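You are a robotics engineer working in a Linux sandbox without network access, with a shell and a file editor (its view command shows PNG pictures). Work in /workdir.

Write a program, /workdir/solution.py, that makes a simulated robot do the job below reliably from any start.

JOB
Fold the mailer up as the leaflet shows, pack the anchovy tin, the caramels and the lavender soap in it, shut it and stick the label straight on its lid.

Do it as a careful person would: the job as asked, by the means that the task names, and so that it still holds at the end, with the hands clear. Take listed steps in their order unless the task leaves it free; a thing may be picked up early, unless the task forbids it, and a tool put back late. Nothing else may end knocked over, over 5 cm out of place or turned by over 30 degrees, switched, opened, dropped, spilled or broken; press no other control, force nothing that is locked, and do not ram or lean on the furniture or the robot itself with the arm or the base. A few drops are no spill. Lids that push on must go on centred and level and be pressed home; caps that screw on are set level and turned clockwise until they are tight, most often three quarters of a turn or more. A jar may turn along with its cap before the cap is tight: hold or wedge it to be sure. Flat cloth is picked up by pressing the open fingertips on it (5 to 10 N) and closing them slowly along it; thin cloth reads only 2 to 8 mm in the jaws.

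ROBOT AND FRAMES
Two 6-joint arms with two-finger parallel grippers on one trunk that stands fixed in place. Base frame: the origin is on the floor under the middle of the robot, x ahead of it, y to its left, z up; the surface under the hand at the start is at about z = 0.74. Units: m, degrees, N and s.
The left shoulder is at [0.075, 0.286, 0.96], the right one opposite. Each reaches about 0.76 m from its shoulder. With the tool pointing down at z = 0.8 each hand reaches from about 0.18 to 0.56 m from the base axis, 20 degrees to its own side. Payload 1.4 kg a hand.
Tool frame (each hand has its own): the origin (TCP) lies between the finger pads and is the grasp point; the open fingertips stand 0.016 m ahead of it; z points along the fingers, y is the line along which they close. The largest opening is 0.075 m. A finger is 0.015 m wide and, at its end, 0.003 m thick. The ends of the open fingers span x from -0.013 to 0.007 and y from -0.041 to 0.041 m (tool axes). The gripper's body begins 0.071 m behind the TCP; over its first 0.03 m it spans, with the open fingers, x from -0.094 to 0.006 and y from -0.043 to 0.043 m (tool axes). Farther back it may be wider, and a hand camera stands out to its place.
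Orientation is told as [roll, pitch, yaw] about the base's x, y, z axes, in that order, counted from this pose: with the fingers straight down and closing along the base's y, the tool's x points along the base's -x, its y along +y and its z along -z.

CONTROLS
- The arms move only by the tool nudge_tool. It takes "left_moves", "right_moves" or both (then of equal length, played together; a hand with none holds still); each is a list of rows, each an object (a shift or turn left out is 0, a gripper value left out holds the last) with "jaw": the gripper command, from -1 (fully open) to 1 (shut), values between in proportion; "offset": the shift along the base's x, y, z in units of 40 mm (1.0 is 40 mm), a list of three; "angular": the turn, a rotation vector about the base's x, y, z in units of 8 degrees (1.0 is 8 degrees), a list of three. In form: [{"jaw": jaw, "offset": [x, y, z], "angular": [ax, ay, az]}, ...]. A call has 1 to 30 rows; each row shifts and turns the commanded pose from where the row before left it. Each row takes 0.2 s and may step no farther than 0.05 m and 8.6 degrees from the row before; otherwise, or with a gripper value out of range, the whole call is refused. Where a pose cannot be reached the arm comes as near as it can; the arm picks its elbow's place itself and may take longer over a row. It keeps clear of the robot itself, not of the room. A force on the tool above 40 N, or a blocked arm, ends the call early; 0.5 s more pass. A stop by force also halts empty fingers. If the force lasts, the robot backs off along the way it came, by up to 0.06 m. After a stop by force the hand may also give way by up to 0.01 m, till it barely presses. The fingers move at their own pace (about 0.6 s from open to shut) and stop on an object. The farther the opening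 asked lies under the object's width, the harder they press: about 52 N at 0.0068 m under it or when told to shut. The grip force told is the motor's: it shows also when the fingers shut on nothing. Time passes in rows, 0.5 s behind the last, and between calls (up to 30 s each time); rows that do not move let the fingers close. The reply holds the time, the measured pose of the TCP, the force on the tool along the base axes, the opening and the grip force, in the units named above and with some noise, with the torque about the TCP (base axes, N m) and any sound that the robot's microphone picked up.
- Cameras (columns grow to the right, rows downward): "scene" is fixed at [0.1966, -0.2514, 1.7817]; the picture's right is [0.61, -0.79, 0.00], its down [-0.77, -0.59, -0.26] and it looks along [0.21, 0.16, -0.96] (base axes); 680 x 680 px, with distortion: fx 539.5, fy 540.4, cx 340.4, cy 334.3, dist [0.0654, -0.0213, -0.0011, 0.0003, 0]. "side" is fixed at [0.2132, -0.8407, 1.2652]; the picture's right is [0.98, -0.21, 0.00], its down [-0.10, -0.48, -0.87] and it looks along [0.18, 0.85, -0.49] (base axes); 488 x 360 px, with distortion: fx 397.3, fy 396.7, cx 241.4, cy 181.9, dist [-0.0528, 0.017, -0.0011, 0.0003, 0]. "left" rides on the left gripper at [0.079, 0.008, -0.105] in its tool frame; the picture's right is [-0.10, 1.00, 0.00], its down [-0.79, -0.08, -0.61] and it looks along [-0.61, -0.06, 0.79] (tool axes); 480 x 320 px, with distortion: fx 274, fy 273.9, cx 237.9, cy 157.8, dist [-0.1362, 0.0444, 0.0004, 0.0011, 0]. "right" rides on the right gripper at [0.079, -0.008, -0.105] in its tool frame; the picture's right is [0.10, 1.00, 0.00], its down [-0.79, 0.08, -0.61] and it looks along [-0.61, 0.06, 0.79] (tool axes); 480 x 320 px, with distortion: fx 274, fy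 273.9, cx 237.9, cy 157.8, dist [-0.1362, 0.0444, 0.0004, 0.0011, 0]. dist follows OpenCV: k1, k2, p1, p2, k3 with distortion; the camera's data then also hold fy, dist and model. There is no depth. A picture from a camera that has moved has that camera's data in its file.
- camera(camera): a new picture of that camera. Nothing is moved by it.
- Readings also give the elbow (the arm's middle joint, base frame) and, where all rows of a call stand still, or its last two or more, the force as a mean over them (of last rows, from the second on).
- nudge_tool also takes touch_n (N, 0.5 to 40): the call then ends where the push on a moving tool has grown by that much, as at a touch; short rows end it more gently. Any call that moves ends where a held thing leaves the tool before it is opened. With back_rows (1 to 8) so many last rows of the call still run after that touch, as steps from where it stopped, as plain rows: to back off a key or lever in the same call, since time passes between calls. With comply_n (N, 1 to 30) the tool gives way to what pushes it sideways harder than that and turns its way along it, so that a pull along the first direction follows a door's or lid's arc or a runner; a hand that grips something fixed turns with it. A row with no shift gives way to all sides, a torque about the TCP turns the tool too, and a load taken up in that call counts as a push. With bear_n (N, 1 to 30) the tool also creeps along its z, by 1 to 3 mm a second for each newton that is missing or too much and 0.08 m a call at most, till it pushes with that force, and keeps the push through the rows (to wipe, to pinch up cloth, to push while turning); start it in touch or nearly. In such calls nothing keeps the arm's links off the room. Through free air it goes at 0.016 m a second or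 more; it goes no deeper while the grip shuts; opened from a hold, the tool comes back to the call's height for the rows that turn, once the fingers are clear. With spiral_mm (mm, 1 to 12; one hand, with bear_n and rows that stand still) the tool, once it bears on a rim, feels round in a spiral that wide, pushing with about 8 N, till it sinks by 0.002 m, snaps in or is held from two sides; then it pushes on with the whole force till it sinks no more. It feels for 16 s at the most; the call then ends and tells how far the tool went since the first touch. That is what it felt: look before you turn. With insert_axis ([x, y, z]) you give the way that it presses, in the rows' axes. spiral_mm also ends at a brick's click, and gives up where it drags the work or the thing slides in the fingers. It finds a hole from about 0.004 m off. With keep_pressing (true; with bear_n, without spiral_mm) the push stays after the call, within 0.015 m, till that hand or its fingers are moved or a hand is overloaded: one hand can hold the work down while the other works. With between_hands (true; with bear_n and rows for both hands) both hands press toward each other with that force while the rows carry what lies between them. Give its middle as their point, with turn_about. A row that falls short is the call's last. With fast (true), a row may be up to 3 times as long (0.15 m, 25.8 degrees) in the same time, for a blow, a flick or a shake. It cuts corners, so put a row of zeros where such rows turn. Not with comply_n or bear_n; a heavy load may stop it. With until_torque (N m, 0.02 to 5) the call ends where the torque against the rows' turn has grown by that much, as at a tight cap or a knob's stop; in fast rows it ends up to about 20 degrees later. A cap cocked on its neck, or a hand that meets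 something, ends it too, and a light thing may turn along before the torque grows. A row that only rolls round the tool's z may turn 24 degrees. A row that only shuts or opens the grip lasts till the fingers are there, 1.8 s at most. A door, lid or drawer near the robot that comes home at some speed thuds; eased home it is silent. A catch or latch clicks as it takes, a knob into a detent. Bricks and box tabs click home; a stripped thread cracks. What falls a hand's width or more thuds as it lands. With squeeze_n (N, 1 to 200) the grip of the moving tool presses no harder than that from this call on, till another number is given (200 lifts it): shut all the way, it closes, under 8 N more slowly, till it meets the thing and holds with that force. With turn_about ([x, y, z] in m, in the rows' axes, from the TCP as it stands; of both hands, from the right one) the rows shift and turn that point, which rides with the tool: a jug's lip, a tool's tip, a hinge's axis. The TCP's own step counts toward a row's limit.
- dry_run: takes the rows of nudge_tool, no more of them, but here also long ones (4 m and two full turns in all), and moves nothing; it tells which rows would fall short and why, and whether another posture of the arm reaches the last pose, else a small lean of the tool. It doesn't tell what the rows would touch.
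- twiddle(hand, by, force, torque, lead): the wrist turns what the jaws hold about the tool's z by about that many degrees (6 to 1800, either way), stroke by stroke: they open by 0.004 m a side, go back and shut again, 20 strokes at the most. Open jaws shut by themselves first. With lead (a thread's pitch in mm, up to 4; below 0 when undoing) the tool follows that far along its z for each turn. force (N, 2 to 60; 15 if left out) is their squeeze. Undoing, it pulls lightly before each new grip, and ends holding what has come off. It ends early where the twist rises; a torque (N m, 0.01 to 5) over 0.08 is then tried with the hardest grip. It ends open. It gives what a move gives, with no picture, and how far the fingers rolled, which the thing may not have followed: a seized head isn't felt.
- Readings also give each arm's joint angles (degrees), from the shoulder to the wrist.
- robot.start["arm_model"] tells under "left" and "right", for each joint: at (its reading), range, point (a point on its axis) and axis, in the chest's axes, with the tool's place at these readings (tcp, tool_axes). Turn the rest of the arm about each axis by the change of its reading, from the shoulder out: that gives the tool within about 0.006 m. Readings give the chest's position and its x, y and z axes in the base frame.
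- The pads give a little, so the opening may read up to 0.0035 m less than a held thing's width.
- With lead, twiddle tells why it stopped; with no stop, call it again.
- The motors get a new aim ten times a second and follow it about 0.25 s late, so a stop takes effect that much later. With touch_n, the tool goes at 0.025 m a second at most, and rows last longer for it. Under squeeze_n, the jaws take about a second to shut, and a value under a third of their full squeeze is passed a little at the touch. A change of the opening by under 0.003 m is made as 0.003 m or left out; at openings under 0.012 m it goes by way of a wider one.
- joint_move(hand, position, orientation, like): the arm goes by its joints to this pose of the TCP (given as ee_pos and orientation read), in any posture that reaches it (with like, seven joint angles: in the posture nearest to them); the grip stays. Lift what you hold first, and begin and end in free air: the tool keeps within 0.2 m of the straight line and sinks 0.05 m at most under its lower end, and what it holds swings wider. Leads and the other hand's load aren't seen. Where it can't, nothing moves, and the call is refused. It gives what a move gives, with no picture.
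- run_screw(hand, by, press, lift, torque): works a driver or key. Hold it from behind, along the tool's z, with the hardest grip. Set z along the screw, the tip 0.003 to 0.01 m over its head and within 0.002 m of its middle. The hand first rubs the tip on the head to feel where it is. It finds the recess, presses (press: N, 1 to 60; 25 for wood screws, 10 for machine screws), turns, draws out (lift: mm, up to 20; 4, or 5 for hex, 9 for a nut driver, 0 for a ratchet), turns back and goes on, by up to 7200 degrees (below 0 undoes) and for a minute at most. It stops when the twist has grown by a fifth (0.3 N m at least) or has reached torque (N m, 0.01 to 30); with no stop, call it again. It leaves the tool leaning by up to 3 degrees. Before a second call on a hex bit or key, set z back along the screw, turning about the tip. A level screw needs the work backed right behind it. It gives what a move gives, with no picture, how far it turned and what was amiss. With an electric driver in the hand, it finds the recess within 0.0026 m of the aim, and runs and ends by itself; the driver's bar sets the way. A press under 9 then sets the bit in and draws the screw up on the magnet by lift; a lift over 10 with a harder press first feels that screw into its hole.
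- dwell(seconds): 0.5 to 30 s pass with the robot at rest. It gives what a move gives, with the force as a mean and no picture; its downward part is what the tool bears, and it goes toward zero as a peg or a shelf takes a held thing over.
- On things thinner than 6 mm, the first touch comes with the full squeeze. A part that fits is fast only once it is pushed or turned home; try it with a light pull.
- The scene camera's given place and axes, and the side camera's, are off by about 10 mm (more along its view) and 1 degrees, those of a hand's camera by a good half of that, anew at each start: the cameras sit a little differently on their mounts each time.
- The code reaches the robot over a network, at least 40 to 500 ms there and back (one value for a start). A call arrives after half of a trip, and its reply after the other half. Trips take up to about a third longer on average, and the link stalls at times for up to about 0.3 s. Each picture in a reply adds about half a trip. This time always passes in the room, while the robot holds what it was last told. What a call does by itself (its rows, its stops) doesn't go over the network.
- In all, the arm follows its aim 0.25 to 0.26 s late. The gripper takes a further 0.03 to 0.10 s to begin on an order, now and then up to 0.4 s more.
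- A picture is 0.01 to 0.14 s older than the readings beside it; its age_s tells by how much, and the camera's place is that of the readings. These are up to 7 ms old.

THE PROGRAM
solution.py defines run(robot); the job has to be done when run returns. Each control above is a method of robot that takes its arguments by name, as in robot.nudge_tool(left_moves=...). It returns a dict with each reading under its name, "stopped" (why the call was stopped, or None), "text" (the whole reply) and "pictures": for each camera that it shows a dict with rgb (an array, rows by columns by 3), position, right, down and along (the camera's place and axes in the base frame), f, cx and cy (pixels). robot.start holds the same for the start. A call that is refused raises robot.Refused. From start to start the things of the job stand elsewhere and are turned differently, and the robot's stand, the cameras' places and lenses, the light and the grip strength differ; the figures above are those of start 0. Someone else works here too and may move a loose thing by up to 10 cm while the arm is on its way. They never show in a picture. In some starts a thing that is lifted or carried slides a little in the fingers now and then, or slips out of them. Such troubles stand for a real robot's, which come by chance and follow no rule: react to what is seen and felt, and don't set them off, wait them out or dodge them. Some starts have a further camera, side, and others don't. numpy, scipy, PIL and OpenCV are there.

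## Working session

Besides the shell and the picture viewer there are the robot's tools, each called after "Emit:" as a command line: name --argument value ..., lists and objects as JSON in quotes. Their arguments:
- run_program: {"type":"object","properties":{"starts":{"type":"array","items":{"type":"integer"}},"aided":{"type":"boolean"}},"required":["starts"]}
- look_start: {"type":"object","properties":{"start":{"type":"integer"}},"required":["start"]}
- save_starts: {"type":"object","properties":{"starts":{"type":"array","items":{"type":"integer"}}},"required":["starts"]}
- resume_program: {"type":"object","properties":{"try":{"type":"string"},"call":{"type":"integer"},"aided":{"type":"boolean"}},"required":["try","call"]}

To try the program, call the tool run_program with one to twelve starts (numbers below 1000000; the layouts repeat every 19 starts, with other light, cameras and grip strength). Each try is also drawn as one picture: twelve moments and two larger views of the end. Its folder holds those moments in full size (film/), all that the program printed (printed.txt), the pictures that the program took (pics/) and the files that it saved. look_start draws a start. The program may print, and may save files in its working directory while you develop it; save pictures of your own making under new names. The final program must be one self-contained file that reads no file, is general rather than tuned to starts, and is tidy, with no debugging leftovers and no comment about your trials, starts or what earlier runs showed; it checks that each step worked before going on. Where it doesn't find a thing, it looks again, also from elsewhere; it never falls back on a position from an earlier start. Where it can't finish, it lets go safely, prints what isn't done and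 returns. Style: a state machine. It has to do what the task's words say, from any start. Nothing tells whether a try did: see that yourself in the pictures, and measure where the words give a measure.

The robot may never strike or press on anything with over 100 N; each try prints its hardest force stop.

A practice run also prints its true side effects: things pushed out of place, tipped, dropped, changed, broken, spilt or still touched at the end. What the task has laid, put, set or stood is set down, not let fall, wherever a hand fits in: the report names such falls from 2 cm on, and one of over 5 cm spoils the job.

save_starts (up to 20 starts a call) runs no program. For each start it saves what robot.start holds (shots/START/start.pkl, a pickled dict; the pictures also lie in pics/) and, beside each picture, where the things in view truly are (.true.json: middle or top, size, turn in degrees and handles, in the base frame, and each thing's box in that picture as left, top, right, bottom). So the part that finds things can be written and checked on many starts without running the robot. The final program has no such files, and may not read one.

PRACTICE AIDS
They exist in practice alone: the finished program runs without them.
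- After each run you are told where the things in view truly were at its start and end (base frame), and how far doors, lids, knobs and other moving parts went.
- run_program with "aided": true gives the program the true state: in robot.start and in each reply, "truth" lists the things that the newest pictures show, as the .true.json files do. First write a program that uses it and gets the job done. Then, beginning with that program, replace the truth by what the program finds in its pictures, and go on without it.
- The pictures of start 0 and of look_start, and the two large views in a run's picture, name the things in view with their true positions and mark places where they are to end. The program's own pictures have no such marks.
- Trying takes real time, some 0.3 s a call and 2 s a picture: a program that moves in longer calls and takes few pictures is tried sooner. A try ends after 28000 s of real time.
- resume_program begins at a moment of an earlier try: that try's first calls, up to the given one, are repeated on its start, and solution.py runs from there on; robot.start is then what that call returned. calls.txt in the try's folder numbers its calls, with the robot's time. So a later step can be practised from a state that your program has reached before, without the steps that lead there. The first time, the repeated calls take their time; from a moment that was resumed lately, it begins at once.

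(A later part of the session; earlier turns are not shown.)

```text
1465 s: raise the left side
1544 s: roll the left side in
1625 s: pack the anchovy tin
1671 s: pack the caramels
1719 s: pack the lavender soap
1762 s: draw the goods off the walls
1762 s: fold the right wing in
1845 s: fold the left wing in
1919 s: crease the tuck flap
1981 s: shut the lid
2046 s: stick the label on
The mailer is folded, packed, shut and labelled.

start 326: the program ran to its end; ended at 1972 s after 1360 calls; force stops 0; side effects: none; picture: runs/116_start326/film.png
truly, at the start (base frame, m): mailer middle [0.393, -0.038, 0.741], turned 59.0 degrees; anchovy tin middle [0.454, 0.213, 0.749], turned 57.0 degrees; mailer inside top [0.389, -0.035, 0.743], turned 59.0 degrees; caramels middle [0.236, 0.249, 0.749], turned 161.0 degrees; lavender soap middle [0.434, -0.362, 0.749], turned -96.0 degrees; label middle [0.518, -0.377, 0.815], turned -102.0 degrees; mailer left outer wall middle [0.326, -0.149, 0.741], turned to -0.0 degrees (shut 90.0, open 0.0); mailer right lid wing middle [0.295, 0.15, 0.741], turned to 0.0 degrees (shut 90.0, open 0.0); mailer left wall top middle [0.308, -0.179, 0.741], turned to 0.0 degrees (shut 90.0, open 0.0); mailer left front ear middle [0.407, -0.187, 0.741], turned to -0.0 degrees (shut 90.0, open 0.0); mailer right back ear middle [0.379, 0.112, 0.741], turned to 0.0 degrees (shut 90.0, open 0.0); mailer left inner wall middle [0.29, -0.208, 0.741], turned to 0.0 degrees (shut 90.0, open 0.0); mailer lid middle [0.239, 0.055, 0.741], turned to -0.0 degrees (shut 90.0, open 0.0); mailer back wall middle [0.315, 0.009, 0.741], turned to -0.0 degrees (shut 90.0, open 0.0); mailer left back ear middle [0.254, -0.096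, 0.741], turned to 0.0 degrees (shut 90.0, open 0.0); mailer front wall middle [0.47, -0.084, 0.741], turned to 0.0 degrees (shut 90.0, open 0.0)
truly, at the end (base frame, m): mailer middle [0.369, 0.002, 0.741], turned -97.0 degrees; label middle [0.368, -0.021, 0.804], turned -96.0 degrees; mailer right wall top middle [0.357, -0.093, 0.804], turned to 93.1 degrees (shut 90.0, open 0.0); mailer left wall top middle [0.381, 0.096, 0.804], turned to 93.5 degrees (shut 90.0, open 0.0); mailer right outer wall middle [0.356, -0.096, 0.773], turned to 89.6 degrees (shut 90.0, open 0.0); mailer left outer wall middle [0.382, 0.099, 0.773], turned to 89.6 degrees (shut 90.0, open 0.0); mailer right inner wall middle [0.357, -0.089, 0.773], turned to 86.3 degrees (shut 90.0, open 0.0); mailer right lid wing middle [0.359, -0.083, 0.779], turned to 93.7 degrees (shut 90.0, open 0.0); mailer left inner wall middle [0.381, 0.092, 0.773], turned to 85.9 degrees (shut 90.0, open 0.0); mailer left lid wing middle [0.381, 0.087, 0.779], turned to 91.7 degrees (shut 90.0, open 0.0); mailer lid middle [0.369, 0.002, 0.802], turned to 91.3 degrees (shut 90.0, open 0.0); mailer front wall middle [0.31, 0.009, 0.773], turned to 89.4 degrees (shut 90.0, open 0.0); mailer tuck flap middle [0.313, 0.009, 0.772], turned to 88.3 degrees (shut 90.0, open 0.0); mailer back wall middle [0.427, -0.006, 0.773], turned to 91.0 degrees (shut 90.0, open 0.0); label feeder middle [0.554, -0.385, 0.777], turned -102.0 degrees
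truly, parts that move: mailer left outer wall turns from 90 (shut) to 0 (open) degrees: -0 at the start, -0 to 90.4 on the way, 89.6 at the end; mailer right lid wing turns from 90 (shut) to 0 (open) degrees: 0 at the start, 0 to 157.7 on the way, 93.7 at the end; mailer left wall top turns from 90 (shut) to 0 (open) degrees: 0 at the start, 0 to 98.9 on the way, 93.5 at the end; mailer left front ear turns from 90 (shut) to 0 (open) degrees: -0 at the start, -37.5 to 141.6 on the way, 89.5 at the end; mailer right back ear turns from 90 (shut) to 0 (open) degrees: 0 at the start, -28.9 to 138.9 on the way, 89.5 at the end; mailer left inner wall turns from 90 (shut) to 0 (open) degrees: 0 at the start, -0.1 to 109.7 on the way, 85.9 at the end; mailer lid turns from 90 (shut) to 0 (open) degrees: -0 at the start, -16.4 to 91.5 on the way, 91.3 at the end; mailer back wall turns from 90 (shut) to 0 (open) degrees: -0 at the start, -0 to 148.4 on the way, 91 at the end
340 s: crease the front and back walls
554 s: raise the back wall
609 s: stand the back wall up
675 s: stand the front wall up
743 s: fold the right front ear in
810 s: fold the left front ear in
923 s: fold the right back ear in
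986 s: fold the left back ear in
1052 s: raise the right side
1125 s: roll the right side in
1256 s: raise the left side
1352 s: roll the left side in
1432 s: pack the anchovy tin
1470 s: pack the caramels
1510 s: pack the lavender soap
1565 s: draw the goods off the walls
1589 s: fold the right wing in
1661 s: fold the left wing in
1729 s: crease the tuck flap
1790 s: shut the lid
While working (shut the lid): the tuck flap hasn't gone in
1829 s: shut the lid
1869 s: stick the label on
The mailer is folded, packed, shut and labelled.

start 327: the program ran to its end; ended at 1702 s after 873 calls; force stops 1, the hardest at 40 N; side effects: none; picture: runs/116_start327/film.png
truly, at the start (base frame, m): mailer middle [0.262, 0.04, 0.741], turned -99.0 degrees; anchovy tin middle [0.199, 0.459, 0.749], turned -31.0 degrees; mailer inside top [0.266, 0.039, 0.743], turned -99.0 degrees; caramels middle [0.388, 0.367, 0.749], turned 9.0 degrees; lavender soap middle [0.271, -0.293, 0.749], turned 42.0 degrees; label middle [0.389, -0.264, 0.815], turned -83.0 degrees; mailer right back ear middle [0.33, -0.094, 0.741], turned to 0.0 degrees (shut 90.0, open 0.0); mailer left inner wall middle [0.294, 0.236, 0.741], turned to 0.0 degrees (shut 90.0, open 0.0); mailer left wall top middle [0.289, 0.203, 0.741], turned to 0.0 degrees (shut 90.0, open 0.0); mailer left outer wall middle [0.283, 0.168, 0.741], turned to -0.0 degrees (shut 90.0, open 0.0); mailer right outer wall middle [0.241, -0.088, 0.741], turned to -0.0 degrees (shut 90.0, open 0.0); mailer right wall top middle [0.235, -0.123, 0.741], turned to 0.0 degrees (shut 90.0, open 0.0); mailer left back ear middle [0.37, 0.145, 0.741], turned to 0.0 degrees (shut 90.0, open 0.0); mailer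 right lid wing middle [0.422, -0.098, 0.741], turned to 0.0 degrees (shut 90.0, open 0.0); mailer right inner wall middle [0.23, -0.157, 0.741], turned to 0.0 degrees (shut 90.0, open 0.0); mailer back wall middle [0.352, 0.025, 0.741], turned to -0.0 degrees (shut 90.0, open 0.0)
truly, at the end (base frame, m): mailer middle [0.406, 0.228, 0.775], turned -49.0 degrees; anchovy tin middle [0.199, 0.459, 0.749], turned -31.0 degrees; mailer inside top [0.409, 0.231, 0.774], turned -49.0 degrees; caramels middle [0.373, 0.638, 0.749], turned 10.0 degrees; lavender soap middle [0.271, -0.293, 0.749], turned 42.0 degrees; label middle [0.389, -0.264, 0.815], turned -83.0 degrees; mailer left inner wall middle [0.277, 0.38, 0.776], turned to -0.1 degrees (shut 90.0, open 0.0); mailer right front ear middle [0.428, 0.088, 0.825], turned to 0.0 degrees (shut 90.0, open 0.0); mailer left wall top middle [0.299, 0.354, 0.775], turned to 0.3 degrees (shut 90.0, open 0.0); mailer left outer wall middle [0.321, 0.327, 0.775], turned to 0.8 degrees (shut 90.0, open 0.0); mailer left back ear middle [0.387, 0.371, 0.742], turned to 1.3 degrees (shut 90.0, open 0.0); mailer left lid wing middle [0.463, 0.422, 0.742], turned to 0.8 degrees (shut 90.0, open 0.0); mailer front wall middle [0.349, 0.179, 0.825], turned to 1.2 degrees (shut 90.0, open 0.0); mailer left front ear middle [0.271, 0.272, 0.825], turned to -0.0 degrees (shut 90.0, open 0.0); mailer right outer wall middle [0.49, 0.129, 0.775], turned to 0.2 degrees (shut 90.0, open 0.0); mailer right wall top middle [0.513, 0.103, 0.775], turned to 0.8 degrees (shut 90.0, open 0.0)
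truly, parts that move: mailer right back ear turns from 90 (shut) to 0 (open) degrees: 0 at the start, 0 to 0.5 on the way, 0.3 at the end; mailer left inner wall turns from 90 (shut) to 0 (open) degrees: 0 at the start, -0.1 to 0 on the way, -0.1 at the end; mailer left wall top turns from 90 (shut) to 0 (open) degrees: 0 at the start, 0 to 0.3 on the way, 0.3 at the end; mailer left outer wall turns from 90 (shut) to 0 (open) degrees: -0 at the start, -0 to 3.4 on the way, 0.8 at the end; mailer right outer wall turns from 90 (shut) to 0 (open) degrees: -0 at the start, -0 to 3.1 on the way, 0.2 at the end; mailer right wall top turns from 90 (shut) to 0 (open) degrees: 0 at the start, -0.5 to 1 on the way, 0.8 at the end; mailer left back ear turns from 90 (shut) to 0 (open) degrees: 0 at the start, -2.1 to 1.3 on the way, 1.3 at the end; mailer right lid wing turns from 90 (shut) to 0 (open) degrees: 0 at the start, 0 to 0.3 on the way, 0.2 at the end
385 s: crease the front and back walls
558 s: crease the front and back walls
683 s: crease the front and back walls
802 s: crease the front and back walls
931 s: crease the front and back walls
1061 s: crease the front and back walls
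1254 s: crease the front and back walls
While working (crease the front and back walls): stopped (left hand): the force on the tool passed its limit at 40 N (the readings are from after the stop); the commanded pose is now the measured one
While recovering (crease the front and back walls): not found: mailer
While recovering (crease the front and back walls): not found: mailer
While recovering (crease the front and back walls): not found: mailer
While recovering (crease the front and back walls): not found: mailer
Not done: crease the front and back walls; stand the back wall up; stand the front wall up; fold the right front ear in; fold the left front ear in; fold the right back ear in; fold the left back ear in; raise the right side; roll the right side in; raise the left side; roll the left side in; pack the anchovy tin; pack the caramels; pack the lavender soap; draw the goods off the walls; fold the right wing in; fold the left wing in; crease the tuck flap; shut the lid; stick the label on
```

```bash
cd /workdir; cmp solution.py /tmp/sol_next.py && echo same; ls runs | tail -15; ls runs/116_start324; ls runs/116_start324/pics | wc -l; wc -l src/*
```

```text
same
113_start315
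114_start315
115_start315
116_start316
116_start317
116_start318
116_start319
116_start320
116_start321
116_start322
116_start323
116_start324
116_start325
116_start326
116_start327
calls.txt
film
film.png
pics
printed.txt
solution.py
422
   481 src/a_motion.py
    72 src/b_mailer.py
   124 src/c_room.py
   414 src/c_sight.py
   318 src/d_base.py
   459 src/e_fold.py
   192 src/f_pack.py
   236 src/g_lid.py
   300 src/h_plan.py
   164 src/z_job.py
  2760 total
```

View /workdir/runs/116_start324/film.png

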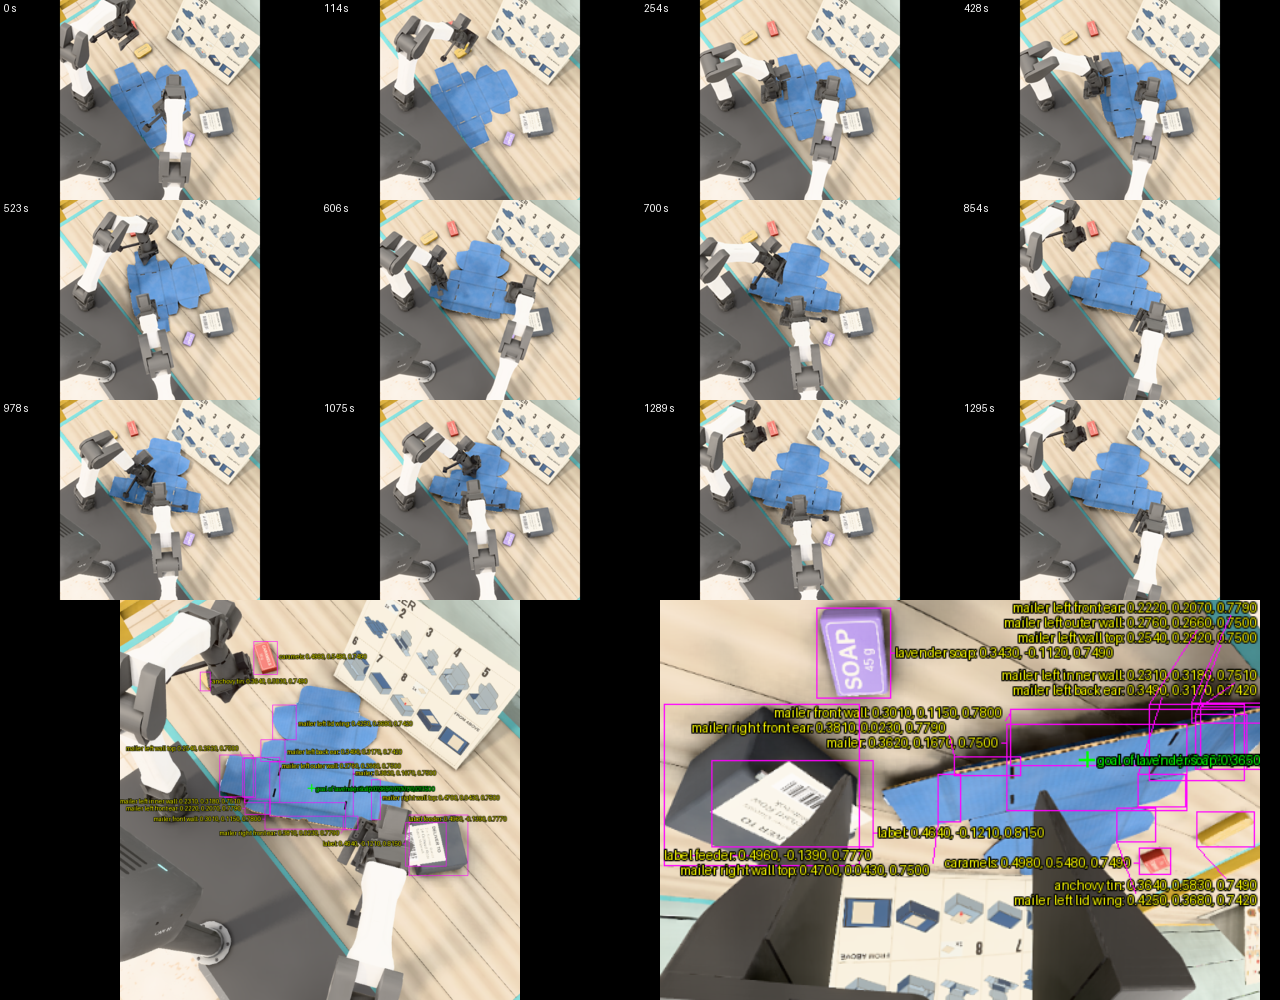

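View /workdir/runs/116_start327/film.png

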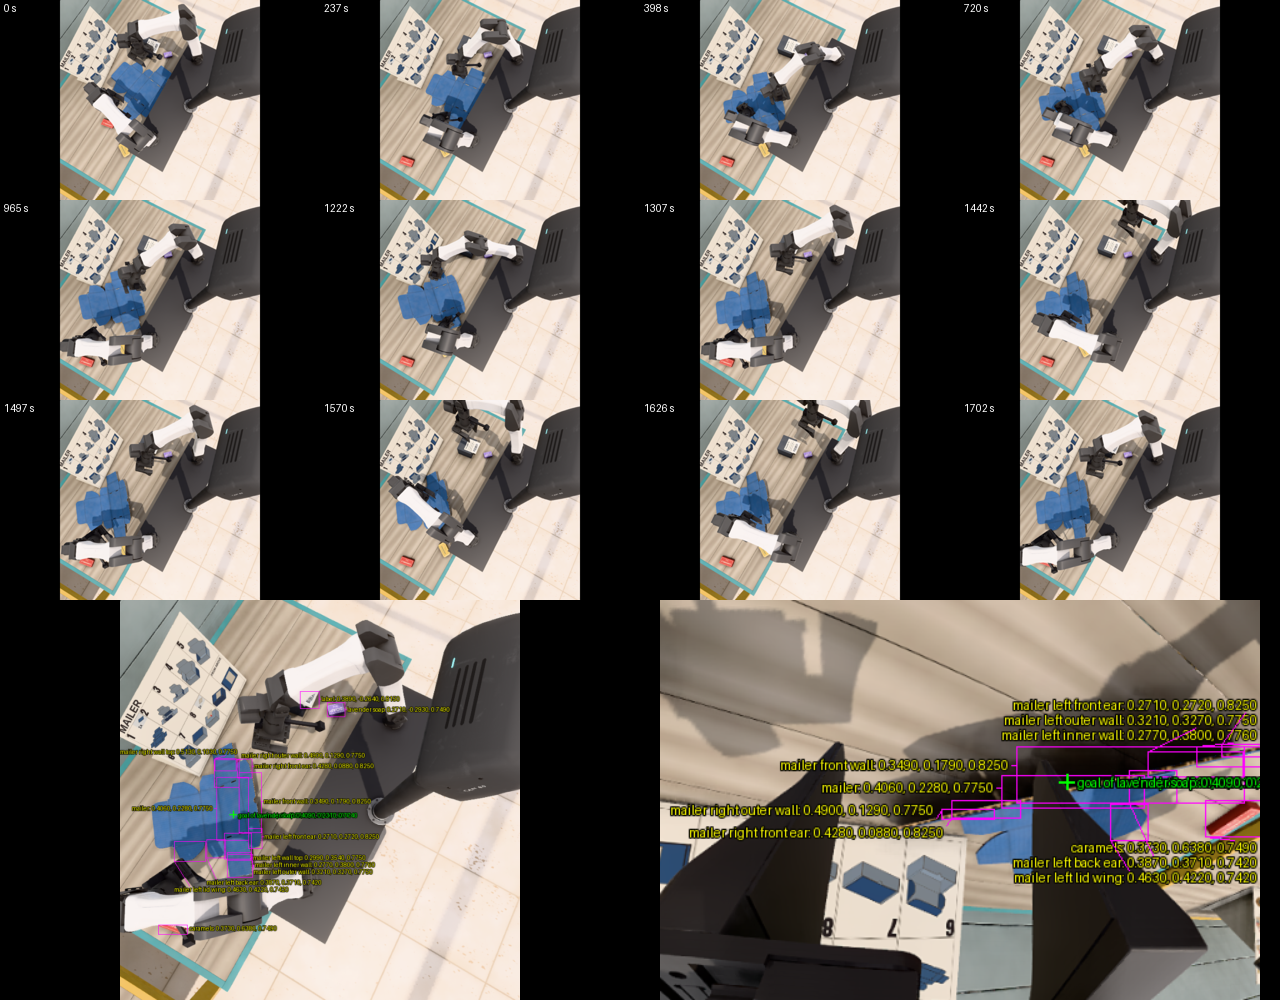

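```bash
cd /workdir; cat src/z_job.py; sed -n 1,200p src/e_fold.py
```

```text
# ---------------------------------------------------------------- the job

# A step: whether it is done, its moves, the choices of arguments for them, and how far creases may be folded afterwards.
Step = namedtuple("Step", "name done moves ways ranges")
ATTEMPTS, MISHAPS = 7, 30
# For each kind of crease: its first and its greatest fold, the angle to which it should spring back, and the least that will do.
FOLDS = {"back": (156, 162, 90, 74), "front": (158, 164, 90, 74), "ear": (142, 158, 86, 66), "wing": (155, 165, 92, 74),
         "tuck": (105, 125, 55, 38)}


class Job(Planner):
    """The state machine. Each state is a method that gives the next state."""

    def __init__(self, hands):
        super().__init__(hands)
        self.step, self.way, self.attempts, self.mishaps, self.surveyed = None, None, Counter(), [], False

    def further(self, crease):
        """How far to fold a crease for it to spring back as it should."""
        first, most, aim, least = FOLDS[crease.split()[-1]]
        last, angle = self.folds.get(crease, 0.0), self.angles[crease]
        return first if last < first or angle < least - 15 else min(last + max(aim - angle, 0.0) / 0.55, most)

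    def stays(self, crease, short):
        """Whether a crease is no more than so many degrees short of its angle, or will do and can't be folded farther."""
        _, most, aim, least = FOLDS[crease.split()[-1]]
        return self.angles[crease] > (least if self.folds.get(crease, 0.0) >= most else aim - short)

    def agenda(self):
        """The steps in their order."""
        a, further, stays, sides = self.angles, self.further, self.stays, ("right", "left")
        begun = bool(self.locked) or max(a[c] for c in CREASES if "ear" in c) > 30
        back = {("back",): (20, 116), ("lid",): (-16, 24), **{(h + " wing",): (-8, 32) for h in HANDS},
                **{(h + " back ear",): (-24, 12) for h in HANDS}}
        steps = [Step("crease the front and back walls", min(a["front"], a["back"]) > 24, "crease_walls", [(h,) for h in sides],
                      {("back",): (0, 72), ("front",): (0, 72)}),
                 Step("raise the back wall", a["back"] > 43, "overfold_back", [(h, 105) for h in HANDS], back),
                 Step("stand the back wall up", begun or stays("back", 5), "overfold_back", [(h, further("back")) for h in HANDS], back),
                 Step("stand the front wall up", begun or stays("front", 5), "overfold_front", [(h, further("front")) for h in sides],
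                      {("front",): (20, 116), **{(h + " front ear",): (-24, 12) for h in HANDS}})]
        for hand, end in (("right", "front"), ("left", "front"), ("right", "back"), ("left", "back")):
            ear = f"{hand} {end} ear"
            steps.append(Step(f"fold the {ear} in", a[hand + " outer"] > 35 or stays(ear, 11), "fold_ear",
                              [(hand, end, further(ear))], {(ear,): (-20, 120)}))
        for hand in sides:
            bends = {(hand + " outer",): (0, 96), (hand + " top", hand + " inner"): (0, 30)}
            steps.append(Step(f"raise the {hand} side", a[hand + " outer"] > 35, "raise_side", [(hand,)], bends))
            steps.append(Step(f"roll the {hand} side in", hand in self.locked, "roll_side", [(hand, twist) for twist in (8, 15)],
                              {(hand + " outer",): (0, 96), (hand + " top",): (0, 92), (hand + " inner",): (0, 116),
                               ("front",): (68, 96), ("back",): (68, 96),
                               **{(f"{OTHER[hand]} {end} ear",): (40, 108) for end in ("front", "back")}}))
        steps += [Step(f"pack the {name}", name in self.stowed, "pack", [(name,)], {}) for name in GOODS]
        steps.append(Step("draw the goods off the walls", self.huddled, "huddle", [()], {}))
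        for hand in sides:
            wing = hand + " wing"
            steps.append(Step(f"fold the {wing} in", a["lid"] > 30 or stays(wing, 11), "fold_wing", [(hand, further(wing))],
                              {("lid",): (-20, 28), (wing,): (0, 120)}))
        steps.append(Step("crease the tuck flap", a["lid"] > 30 or stays("tuck", 10), "crease_tuck", [(further("tuck"),)],
                          {("lid",): (-20, 28), ("tuck",): (0, 100)}))
        ajar = {("lid",): (0, 80), ("tuck",): (20, 120)}
        steps.append(Step("shut the lid", "lid" in self.square, "shut_lid", [()], ajar))
        steps.append(Step("stick the label on", self.labelled, "stick_label", [self.label_grip()], ajar))
        return steps

    def withdraw(self, hand):
        """Ease any push, let go of the card, and draw back; a load stays in the jaws."""
        arm = self.hands[hand]
        if hand in self.loads and self.hands.carrying and not self.holding(self.carried):
            self.release(hand, 0.075)
        self.hands.ease(hand)
        if hand not in self.loads and arm.opening > 0.0015:
            self.hands.grip(hand, jaws_at(min(arm.opening + 0.02, 0.075)), squeeze_n=200)
        arm.contact, router = TIP, self.router(hand)
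        if arm.tip[2] < TABLE + 0.14:
            ways = [shifted(arm.goal, 0.07 * unit(way)) for way in (-arm.goal[:3, 2], UP - arm.goal[:3, 2], UP, arm.points[0] - arm.tip)]
            self.hands.go(hand, max(ways, key=lambda T: router.room(line(arm.goal, T, 0.01)).sum()), step=0.012)

    # ------------------------------------------------------------ states

    def surveying(self):
        self.survey()
        self.surveyed = True
        return "choosing"

    def choosing(self):
        self.step = next((step for step in self.agenda() if not step.done), None)
        if self.step is None:
            return "finishing"
        self.attempts[self.step.name] += 1
        return "arranging" if self.attempts[self.step.name] <= ATTEMPTS else "finishing"

    def arranging(self):
        attempts = self.attempts[self.step.name]
        enough = np.inf if self.way is None else LEAST * (attempts - 1.5 if self.loads else max(1, attempts))
        if self.mishaps[-2:] == [("arranging", self.step.name)] * 2:
            enough = -2 * LEAST
        self.way, room = self.arrange([step for step in self.agenda() if not step.done], enough)
        return "working" if room > -LEAST or attempts > 2 else "choosing"

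    def working(self):
        self.trace(f"== {self.step.name} {self.way}")
        print(f"{self.hands.reply['clock']:.0f} s: {self.step.name}")
        getattr(self, self.step.moves)(*self.way)
        return "checking"

    def checking(self):
        for hand in HANDS:
            self.park(hand)
        seen = self.reassess(self.step.ranges) if "lid" in self.square else self.check(self.step.ranges, 0.005)
        self.expect(seen, "the mailer can't be seen")
        if self.step.moves == "roll_side" and self.attempts[self.step.name] > 1 and self.angles[self.way[0] + " outer"] > 82:
            self.lock(self.way[0])
        return "choosing"

    def recovering(self):
        """Get the hands clear, and find out how things stand."""
        if len(self.mishaps) > MISHAPS:
            return "finishing"
        if not self.surveyed:
            return "surveying"
        for move in (self.withdraw, self.park):
            for hand in sorted(HANDS, key=lambda h: h == self.holder):
                with suppress(Trouble):
                    move(hand)
        if not self.reassess(self.step.ranges):
            self.seek(["mailer"])
        loose = [name for name in GOODS if name not in self.stowed and not (self.hands.carrying and name == self.carried)]
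        if self.step.moves == "pack" and self.mishaps.count(("working", self.step.name)) > 1:
            self.sight.heights.pop(self.way[0], None)
        lost = [thing for thing in ["feeder"] * (not self.peeled) + loose if not self.locate(thing, 0.003)]
        if lost:
            self.seek(lost)
        return "choosing"

    def finishing(self):
        for hand in HANDS:
            with suppress(Trouble, self.hands.robot.Refused):
                if hand in self.loads:
                    self.put_back(hand)
                self.rise(hand, 0.1)
                self.park(hand) if self.surveyed else self.stand_aside(hand)
        left = [step.name for step in self.agenda() if not step.done] if self.surveyed else ["find the things"]
        left += ["get the label straight"] * self.askew
        print("Not done: " + "; ".join(left) if left else "The mailer is folded, packed, shut and labelled.")

    def advance(self, state):
        """Go through one state. Gives the next, or None at the end."""
        try:
            return getattr(self, state)()
        except Exception as trouble:
            print(f"While {state}{f' ({self.step.name})' if self.step else ''}: {trouble}")
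            self.trace("caught")
            self.mishaps.append((state, self.step and self.step.name))
            if self.step and (isinstance(trouble, Moved) or state == "arranging"):
                self.attempts[self.step.name] -= 0.75 if isinstance(trouble, Moved) else 0.5
            return None if state == "finishing" else "recovering"


def run(robot):
    job, state = Job(Hands(robot)), "surveying"
    while state:
        state = job.advance(state)


# ---------------------------------------------------------------- folding

def pad(R, facing, opening=0.075):
    """The inner corner of that fingertip whose pad faces the given way."""
    return SPINE - np.array([0, opening / 2, 0]) * np.sign(R[:, 1] @ facing)


def behind_edge(T, edge, R, tip, depth):
    """The tool pose in which a finger lies against an edge of the panel T and reaches behind it."""
    along = R[:, 2] - max(0.0, R[:, 2] @ T[:3, 2]) * T[:3, 2]
    return tip_at(place(T, edge) + depth * unit(along), R, tip)


FLANK = np.array([-0.016, 0, 0.004])  # a point on the fingers' slanting edge
HEEL = np.array([-0.041, 0, -0.014])  # the middle of that edge
PALM = np.array([0.005, 0, -0.071])  # the edge of the gripper's body, between the fingers


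class Folder(Worker):
    """The moves that fold the mailer up. The hand that is named works; the other holds."""

    def __init__(self, hands):
        super().__init__(hands)
        self.locked, self.folds, self.holder = set(), {}, None

    def hold(self, hand, x, y, R, force=20.0, height=0.1, raised=0.0):
        """Press the mailer down with the shut fingers, at a spot that may be raised by so much till then."""
        self.approach(hand, tip_at([x, y, 0.015 + raised], R), height, SHUT)
        self.holder = hand
        self.go(hand, tip_at([x, y, CARD], R), step=0.005, push=-3 * UP)
        self.bear_down(hand, force)

    def hold_flat(self, hand, x, y, force=20.0):
        """Lay the fingers' slanting edge on the blank and press with all its length, so that the mailer can't turn."""
        arm, R = self.hands[hand], sided(hand, 90, 5, -37)
        self.approach(hand, tip_at([x, y, 0.015], R), 0.1, SHUT)
        arm.contact, self.holder = HEEL, hand
        self.go(hand, tip_at([x, y, CARD], R), step=0.005, push=-3 * UP)
        for _ in range(2):
            self.press(hand, -0.6 * force * UP)
            self.hands.seat(hand)
        self.bear_down(hand, force)

    def bear_down(self, hand, force, rows=3):
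        """Press down with a force, or with less where the joints' friction brings its reading near the robot's limit."""
        self.press(hand, -0.7 * force * UP, rows)
        self.press(hand, -min(force, 0.7 * force + 31 - length(self.hands[hand].force)) * UP)

    @staticmethod
    def on_side(hand, x, twist, lean=43):
        """The pose in which the shut fingers lie on top of a finished side."""
        return tip_at([x, SIDE[hand] * 0.092, 0.067], rz(-SIDE[hand] * twist) @ sided(hand, 90, 0, -lean), FLANK)

    def hold_side(self, hand, twist=8.0, x=-0.004):
        """Hold the mailer down by a side: on the flat strip, or on the top once it is rolled."""
        if hand not in self.locked:
            return self.hold(hand, -0.008, SIDE[hand] * 0.142, sided(hand, 30, 4, -33), 22)
        self.approach(hand, shifted(self.on_side(hand, x, twist), 0.013 * UP), 0.10, SHUT)
        self.hands[hand].contact, self.holder = FLANK, hand
        self.go(hand, self.on_side(hand, x, twist), step=0.004, push=-2 * UP)
        self.bear_down(hand, 20, 7)

    def let_go(self, hand, height=0.1):
        """Ease the push, lift the fingers off, and draw them back along their length if their tips were pressing."""
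        arm = self.hands[hand]
        self.press(hand, -2 * UP, 4)
        if arm.contact is FLANK:
            self.hands.go(hand, shifted(arm.goal, 0.03 * UP), step=0.008)
            arm.contact = TIP
            return
        here, arm.contact = arm.pose, TIP
        back = -here[:3, 2] / max(0.5, -here[2, 2])
        self.hands.go(hand, shifted(here, 0.012 * UP), step=0.006)
        self.hands.go(hand, shifted(here, 0.012 * UP + (height - 0.012) * back))

    def reach_edge(self, hand, edge, inward, R, force):
        """Set an open finger on the table beside a flat panel and push its pad against the cut edge.

        Gives the height at which the fingertip reads there.
        """
        arm = self.hands[hand]
        arm.contact = tip = pad(R, inward)
        for down in (3.0, 4.5, 6.0):
            self.go(hand, tip_at(edge - 0.011 * inward + 0.008 * UP, R, tip), step=0.008, rest=1, free=True)
            self.go(hand, tip_at(edge - 0.008 * inward, R, tip), step=0.003, push=-3 * UP, rest=1)
            ground = np.clip(place(arm.pose, tip)[2] - TABLE, -0.004, 0.005)
            self.trace("down", hand, tip)
            self.go(hand, tip_at(edge + ground * UP, R, tip), step=0.002, push=(2 + down / 2) * inward - down * UP)
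            self.press(hand, force * inward - down * UP)
            self.trace("edge", hand, tip)
            if place(arm.pose, tip)[2] - TABLE < ground + 0.0006:
                break
            self.press(hand, -1.0 * UP)
        self.press(hand, force * inward + 0.5 * UP)
        return ground

    def swing(self, hand, crease, goal, station, force=0.0, most=10.0, step=6.0, gain=150.0, rows=3):
        """Turn a crease to an angle; station(angle) gives the pose, the way the panel moves and a further push.

        The push that the crease needs is found on the way, from how far the fingertip trails, and is given
        back; None tells that the finger has slipped off the edge against which it pushed.
        """
        arm, start = self.hands[hand], self.angles[crease]
        marks = np.linspace(start, goal, int(abs(goal - start) / step) + 2)
        for last, mark in zip(marks, marks[1:]):
            poses, normals, pushes = zip(*[station(a) for a in np.linspace(last, mark, rows + 1)[1:]])
            self.angles[crease] = mark
            for _ in range(3):
                self.follow({hand: poses}, pushes={hand: [p + force * n for p, n in zip(pushes, normals)]})
                miss = (place(arm.goal, arm.contact) - place(arm.pose, arm.contact)) @ self.box[:3, :3]
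                self.trace(f"swing {mark:.0f} force {force:.1f}", hand, arm.contact)
                if length(pushes[-1]) > 5 and miss @ unit(pushes[-1]) < -0.022:
                    return None
                lag = miss @ normals[-1]
                spent, force = force >= most, np.clip(force + gain * lag, 0.0, most)
                if lag < 0.006 or spent or not gain:
                    break
                poses, normals, pushes = poses[-1:] * 2, normals[-1:] * 2, pushes[-1:] * 2
        return force

    def set_crease(self, hand, crease, station, force, seconds=8.0):
        """Hold a fold till it has set, and ease it back to where it will rest."""
        fold = self.folds[crease] = self.angles[crease]
        self.hands.wait(seconds)
        self.trace("held", hand, self.hands[hand].contact)
        rest = 0.62 * (fold - 5)
        angles = np.linspace(fold, rest - 4, int((fold - rest) / 6) + 2)[1:]
        poses, normals, _ = zip(*[station(a) for a in angles])
        self.angles[crease] = rest
        self.follow({hand: poses}, pushes={hand: [n * force * max(0.0, (a - rest) / (fold - rest) - 0.3) for a, n in zip(angles, normals)]})

    def pry(self, hand, crease, station, lift, step):
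        """Lift a flat panel by the grip of a pad on its cut edge, so far that it stays a little raised."""
        self.swing(hand, crease, step / 2, station, 0.5, gain=0, rows=7)
        if self.swing(hand, crease, lift, station, 2.0, gain=0, step=2 * step, rows=7) is None:
            station(1.0)
            self.angles[crease] = 1.0
        else:
            self.hands.wait(3)
            self.swing(hand, crease, 10, station, 0.0, gain=0, step=2 * step, rows=5)

    def leave(self, hand, away, distance=0.04):
        """Move off a panel, and back along the fingers."""
        arm = self.hands[hand]
        off = shifted(arm.goal, self.box[:3, :3] @ away)
        self.hands.go(hand, off, shifted(off, -distance * off[:3, 2]), step=0.015)
        arm.contact = TIP

    # ------------------------------------------------------------ front and back

    def crease_walls(self, hand):
        """Crease the back wall by lifting all that lies before it, and the front wall on the way down."""
        s, helper = SIDE[hand], OTHER[hand]
        edge, ground = np.array([-0.1208, s * 0.036, 0.0]), 0.0

        def lifted(a):
            return inverse(folded({"back": a})["back"])

        def prying(a):
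            T, R = lifted(a), sided(hand, -97, 5, -15)
            return tip_at(place(T, edge) + ground * UP, R, pad(R, AHEAD)), T[:3, 2], 8 * T[:3, 0]

        def resting(a):
            T, R = lifted(a), sided(hand, -92, 24, -24)
            return behind_edge(T, edge, R, pad(R, AHEAD), 0.018), T[:3, 2], T[:3, 0] * np.interp(a, [20, 50], [2.5, 0])

        def on_floor(a):
            return tip_at(place(lifted(a), [0.015, -s * 0.02, CARD + 0.001]), sided(helper, np.interp(a, [10, 35], [-20, -65]), 0, -32))

        bent = self.angles["back"]
        self.approach(hand, shifted(prying(0)[0] if bent < 5 else resting(bent)[0], [-0.012 - 0.0003 * bent, 0, 0.03]), 0.06, OPEN)
        self.hold(helper, 0.092, -s * 0.02, sided(helper, -72, -5, -40), 20, 0.08, 0.0008 * bent * (self.sight.root == "floor"))
        self.sight.root = "back"
        for lift in (38, 42, 44):
            if self.angles["back"] < 5:
                self.angles["back"] = 0.0
                ground = self.reach_edge(hand, edge, AHEAD, prying(0)[0][:3, :3], 8)
                self.pry(hand, "back", prying, lift, 7)
                self.leave(hand, -0.012 * AHEAD, 0.0)
                self.check({("back",): (0, 24)})
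        self.expect(self.angles["back"] >= 5, "the front edge of the blank didn't come up")
        first = self.angles["back"] = max(self.angles["back"] - 1, 7)
        self.go(hand, shifted(resting(first)[0], [-0.02, 0, 0]), step=0.01, rest=1, free=True)
        self.hands[hand].contact = pad(resting(first)[0][:3, :3], AHEAD)
        self.go(hand, resting(first)[0], step=0.004, push=resting(first)[2])
        self.press(helper, -14 * UP)
        force = self.swing(hand, "back", 72, resting, 1.0, most=3, step=8, gain=50, rows=4)
        self.set_crease(hand, "back", resting, force, 6)

        rest = self.angles["back"]
        self.let_go(helper, 0.06)
        self.go(helper, shifted(on_floor(rest), 0.02 * UP), on_floor(rest), step=0.015, rest=1)
        down = np.linspace(rest, 7, 12)
        self.follow({helper: [on_floor(a) for a in down], hand: [resting(a - 1)[0] for a in down]})
        self.trace("tipped", hand, self.hands[hand].contact)
        self.sight.root, self.angles["front"] = "floor", 20.0
        station = self.front_station(hand, 0.036, 3.0, 0.075)
        pose, normal, push = station(20)
```

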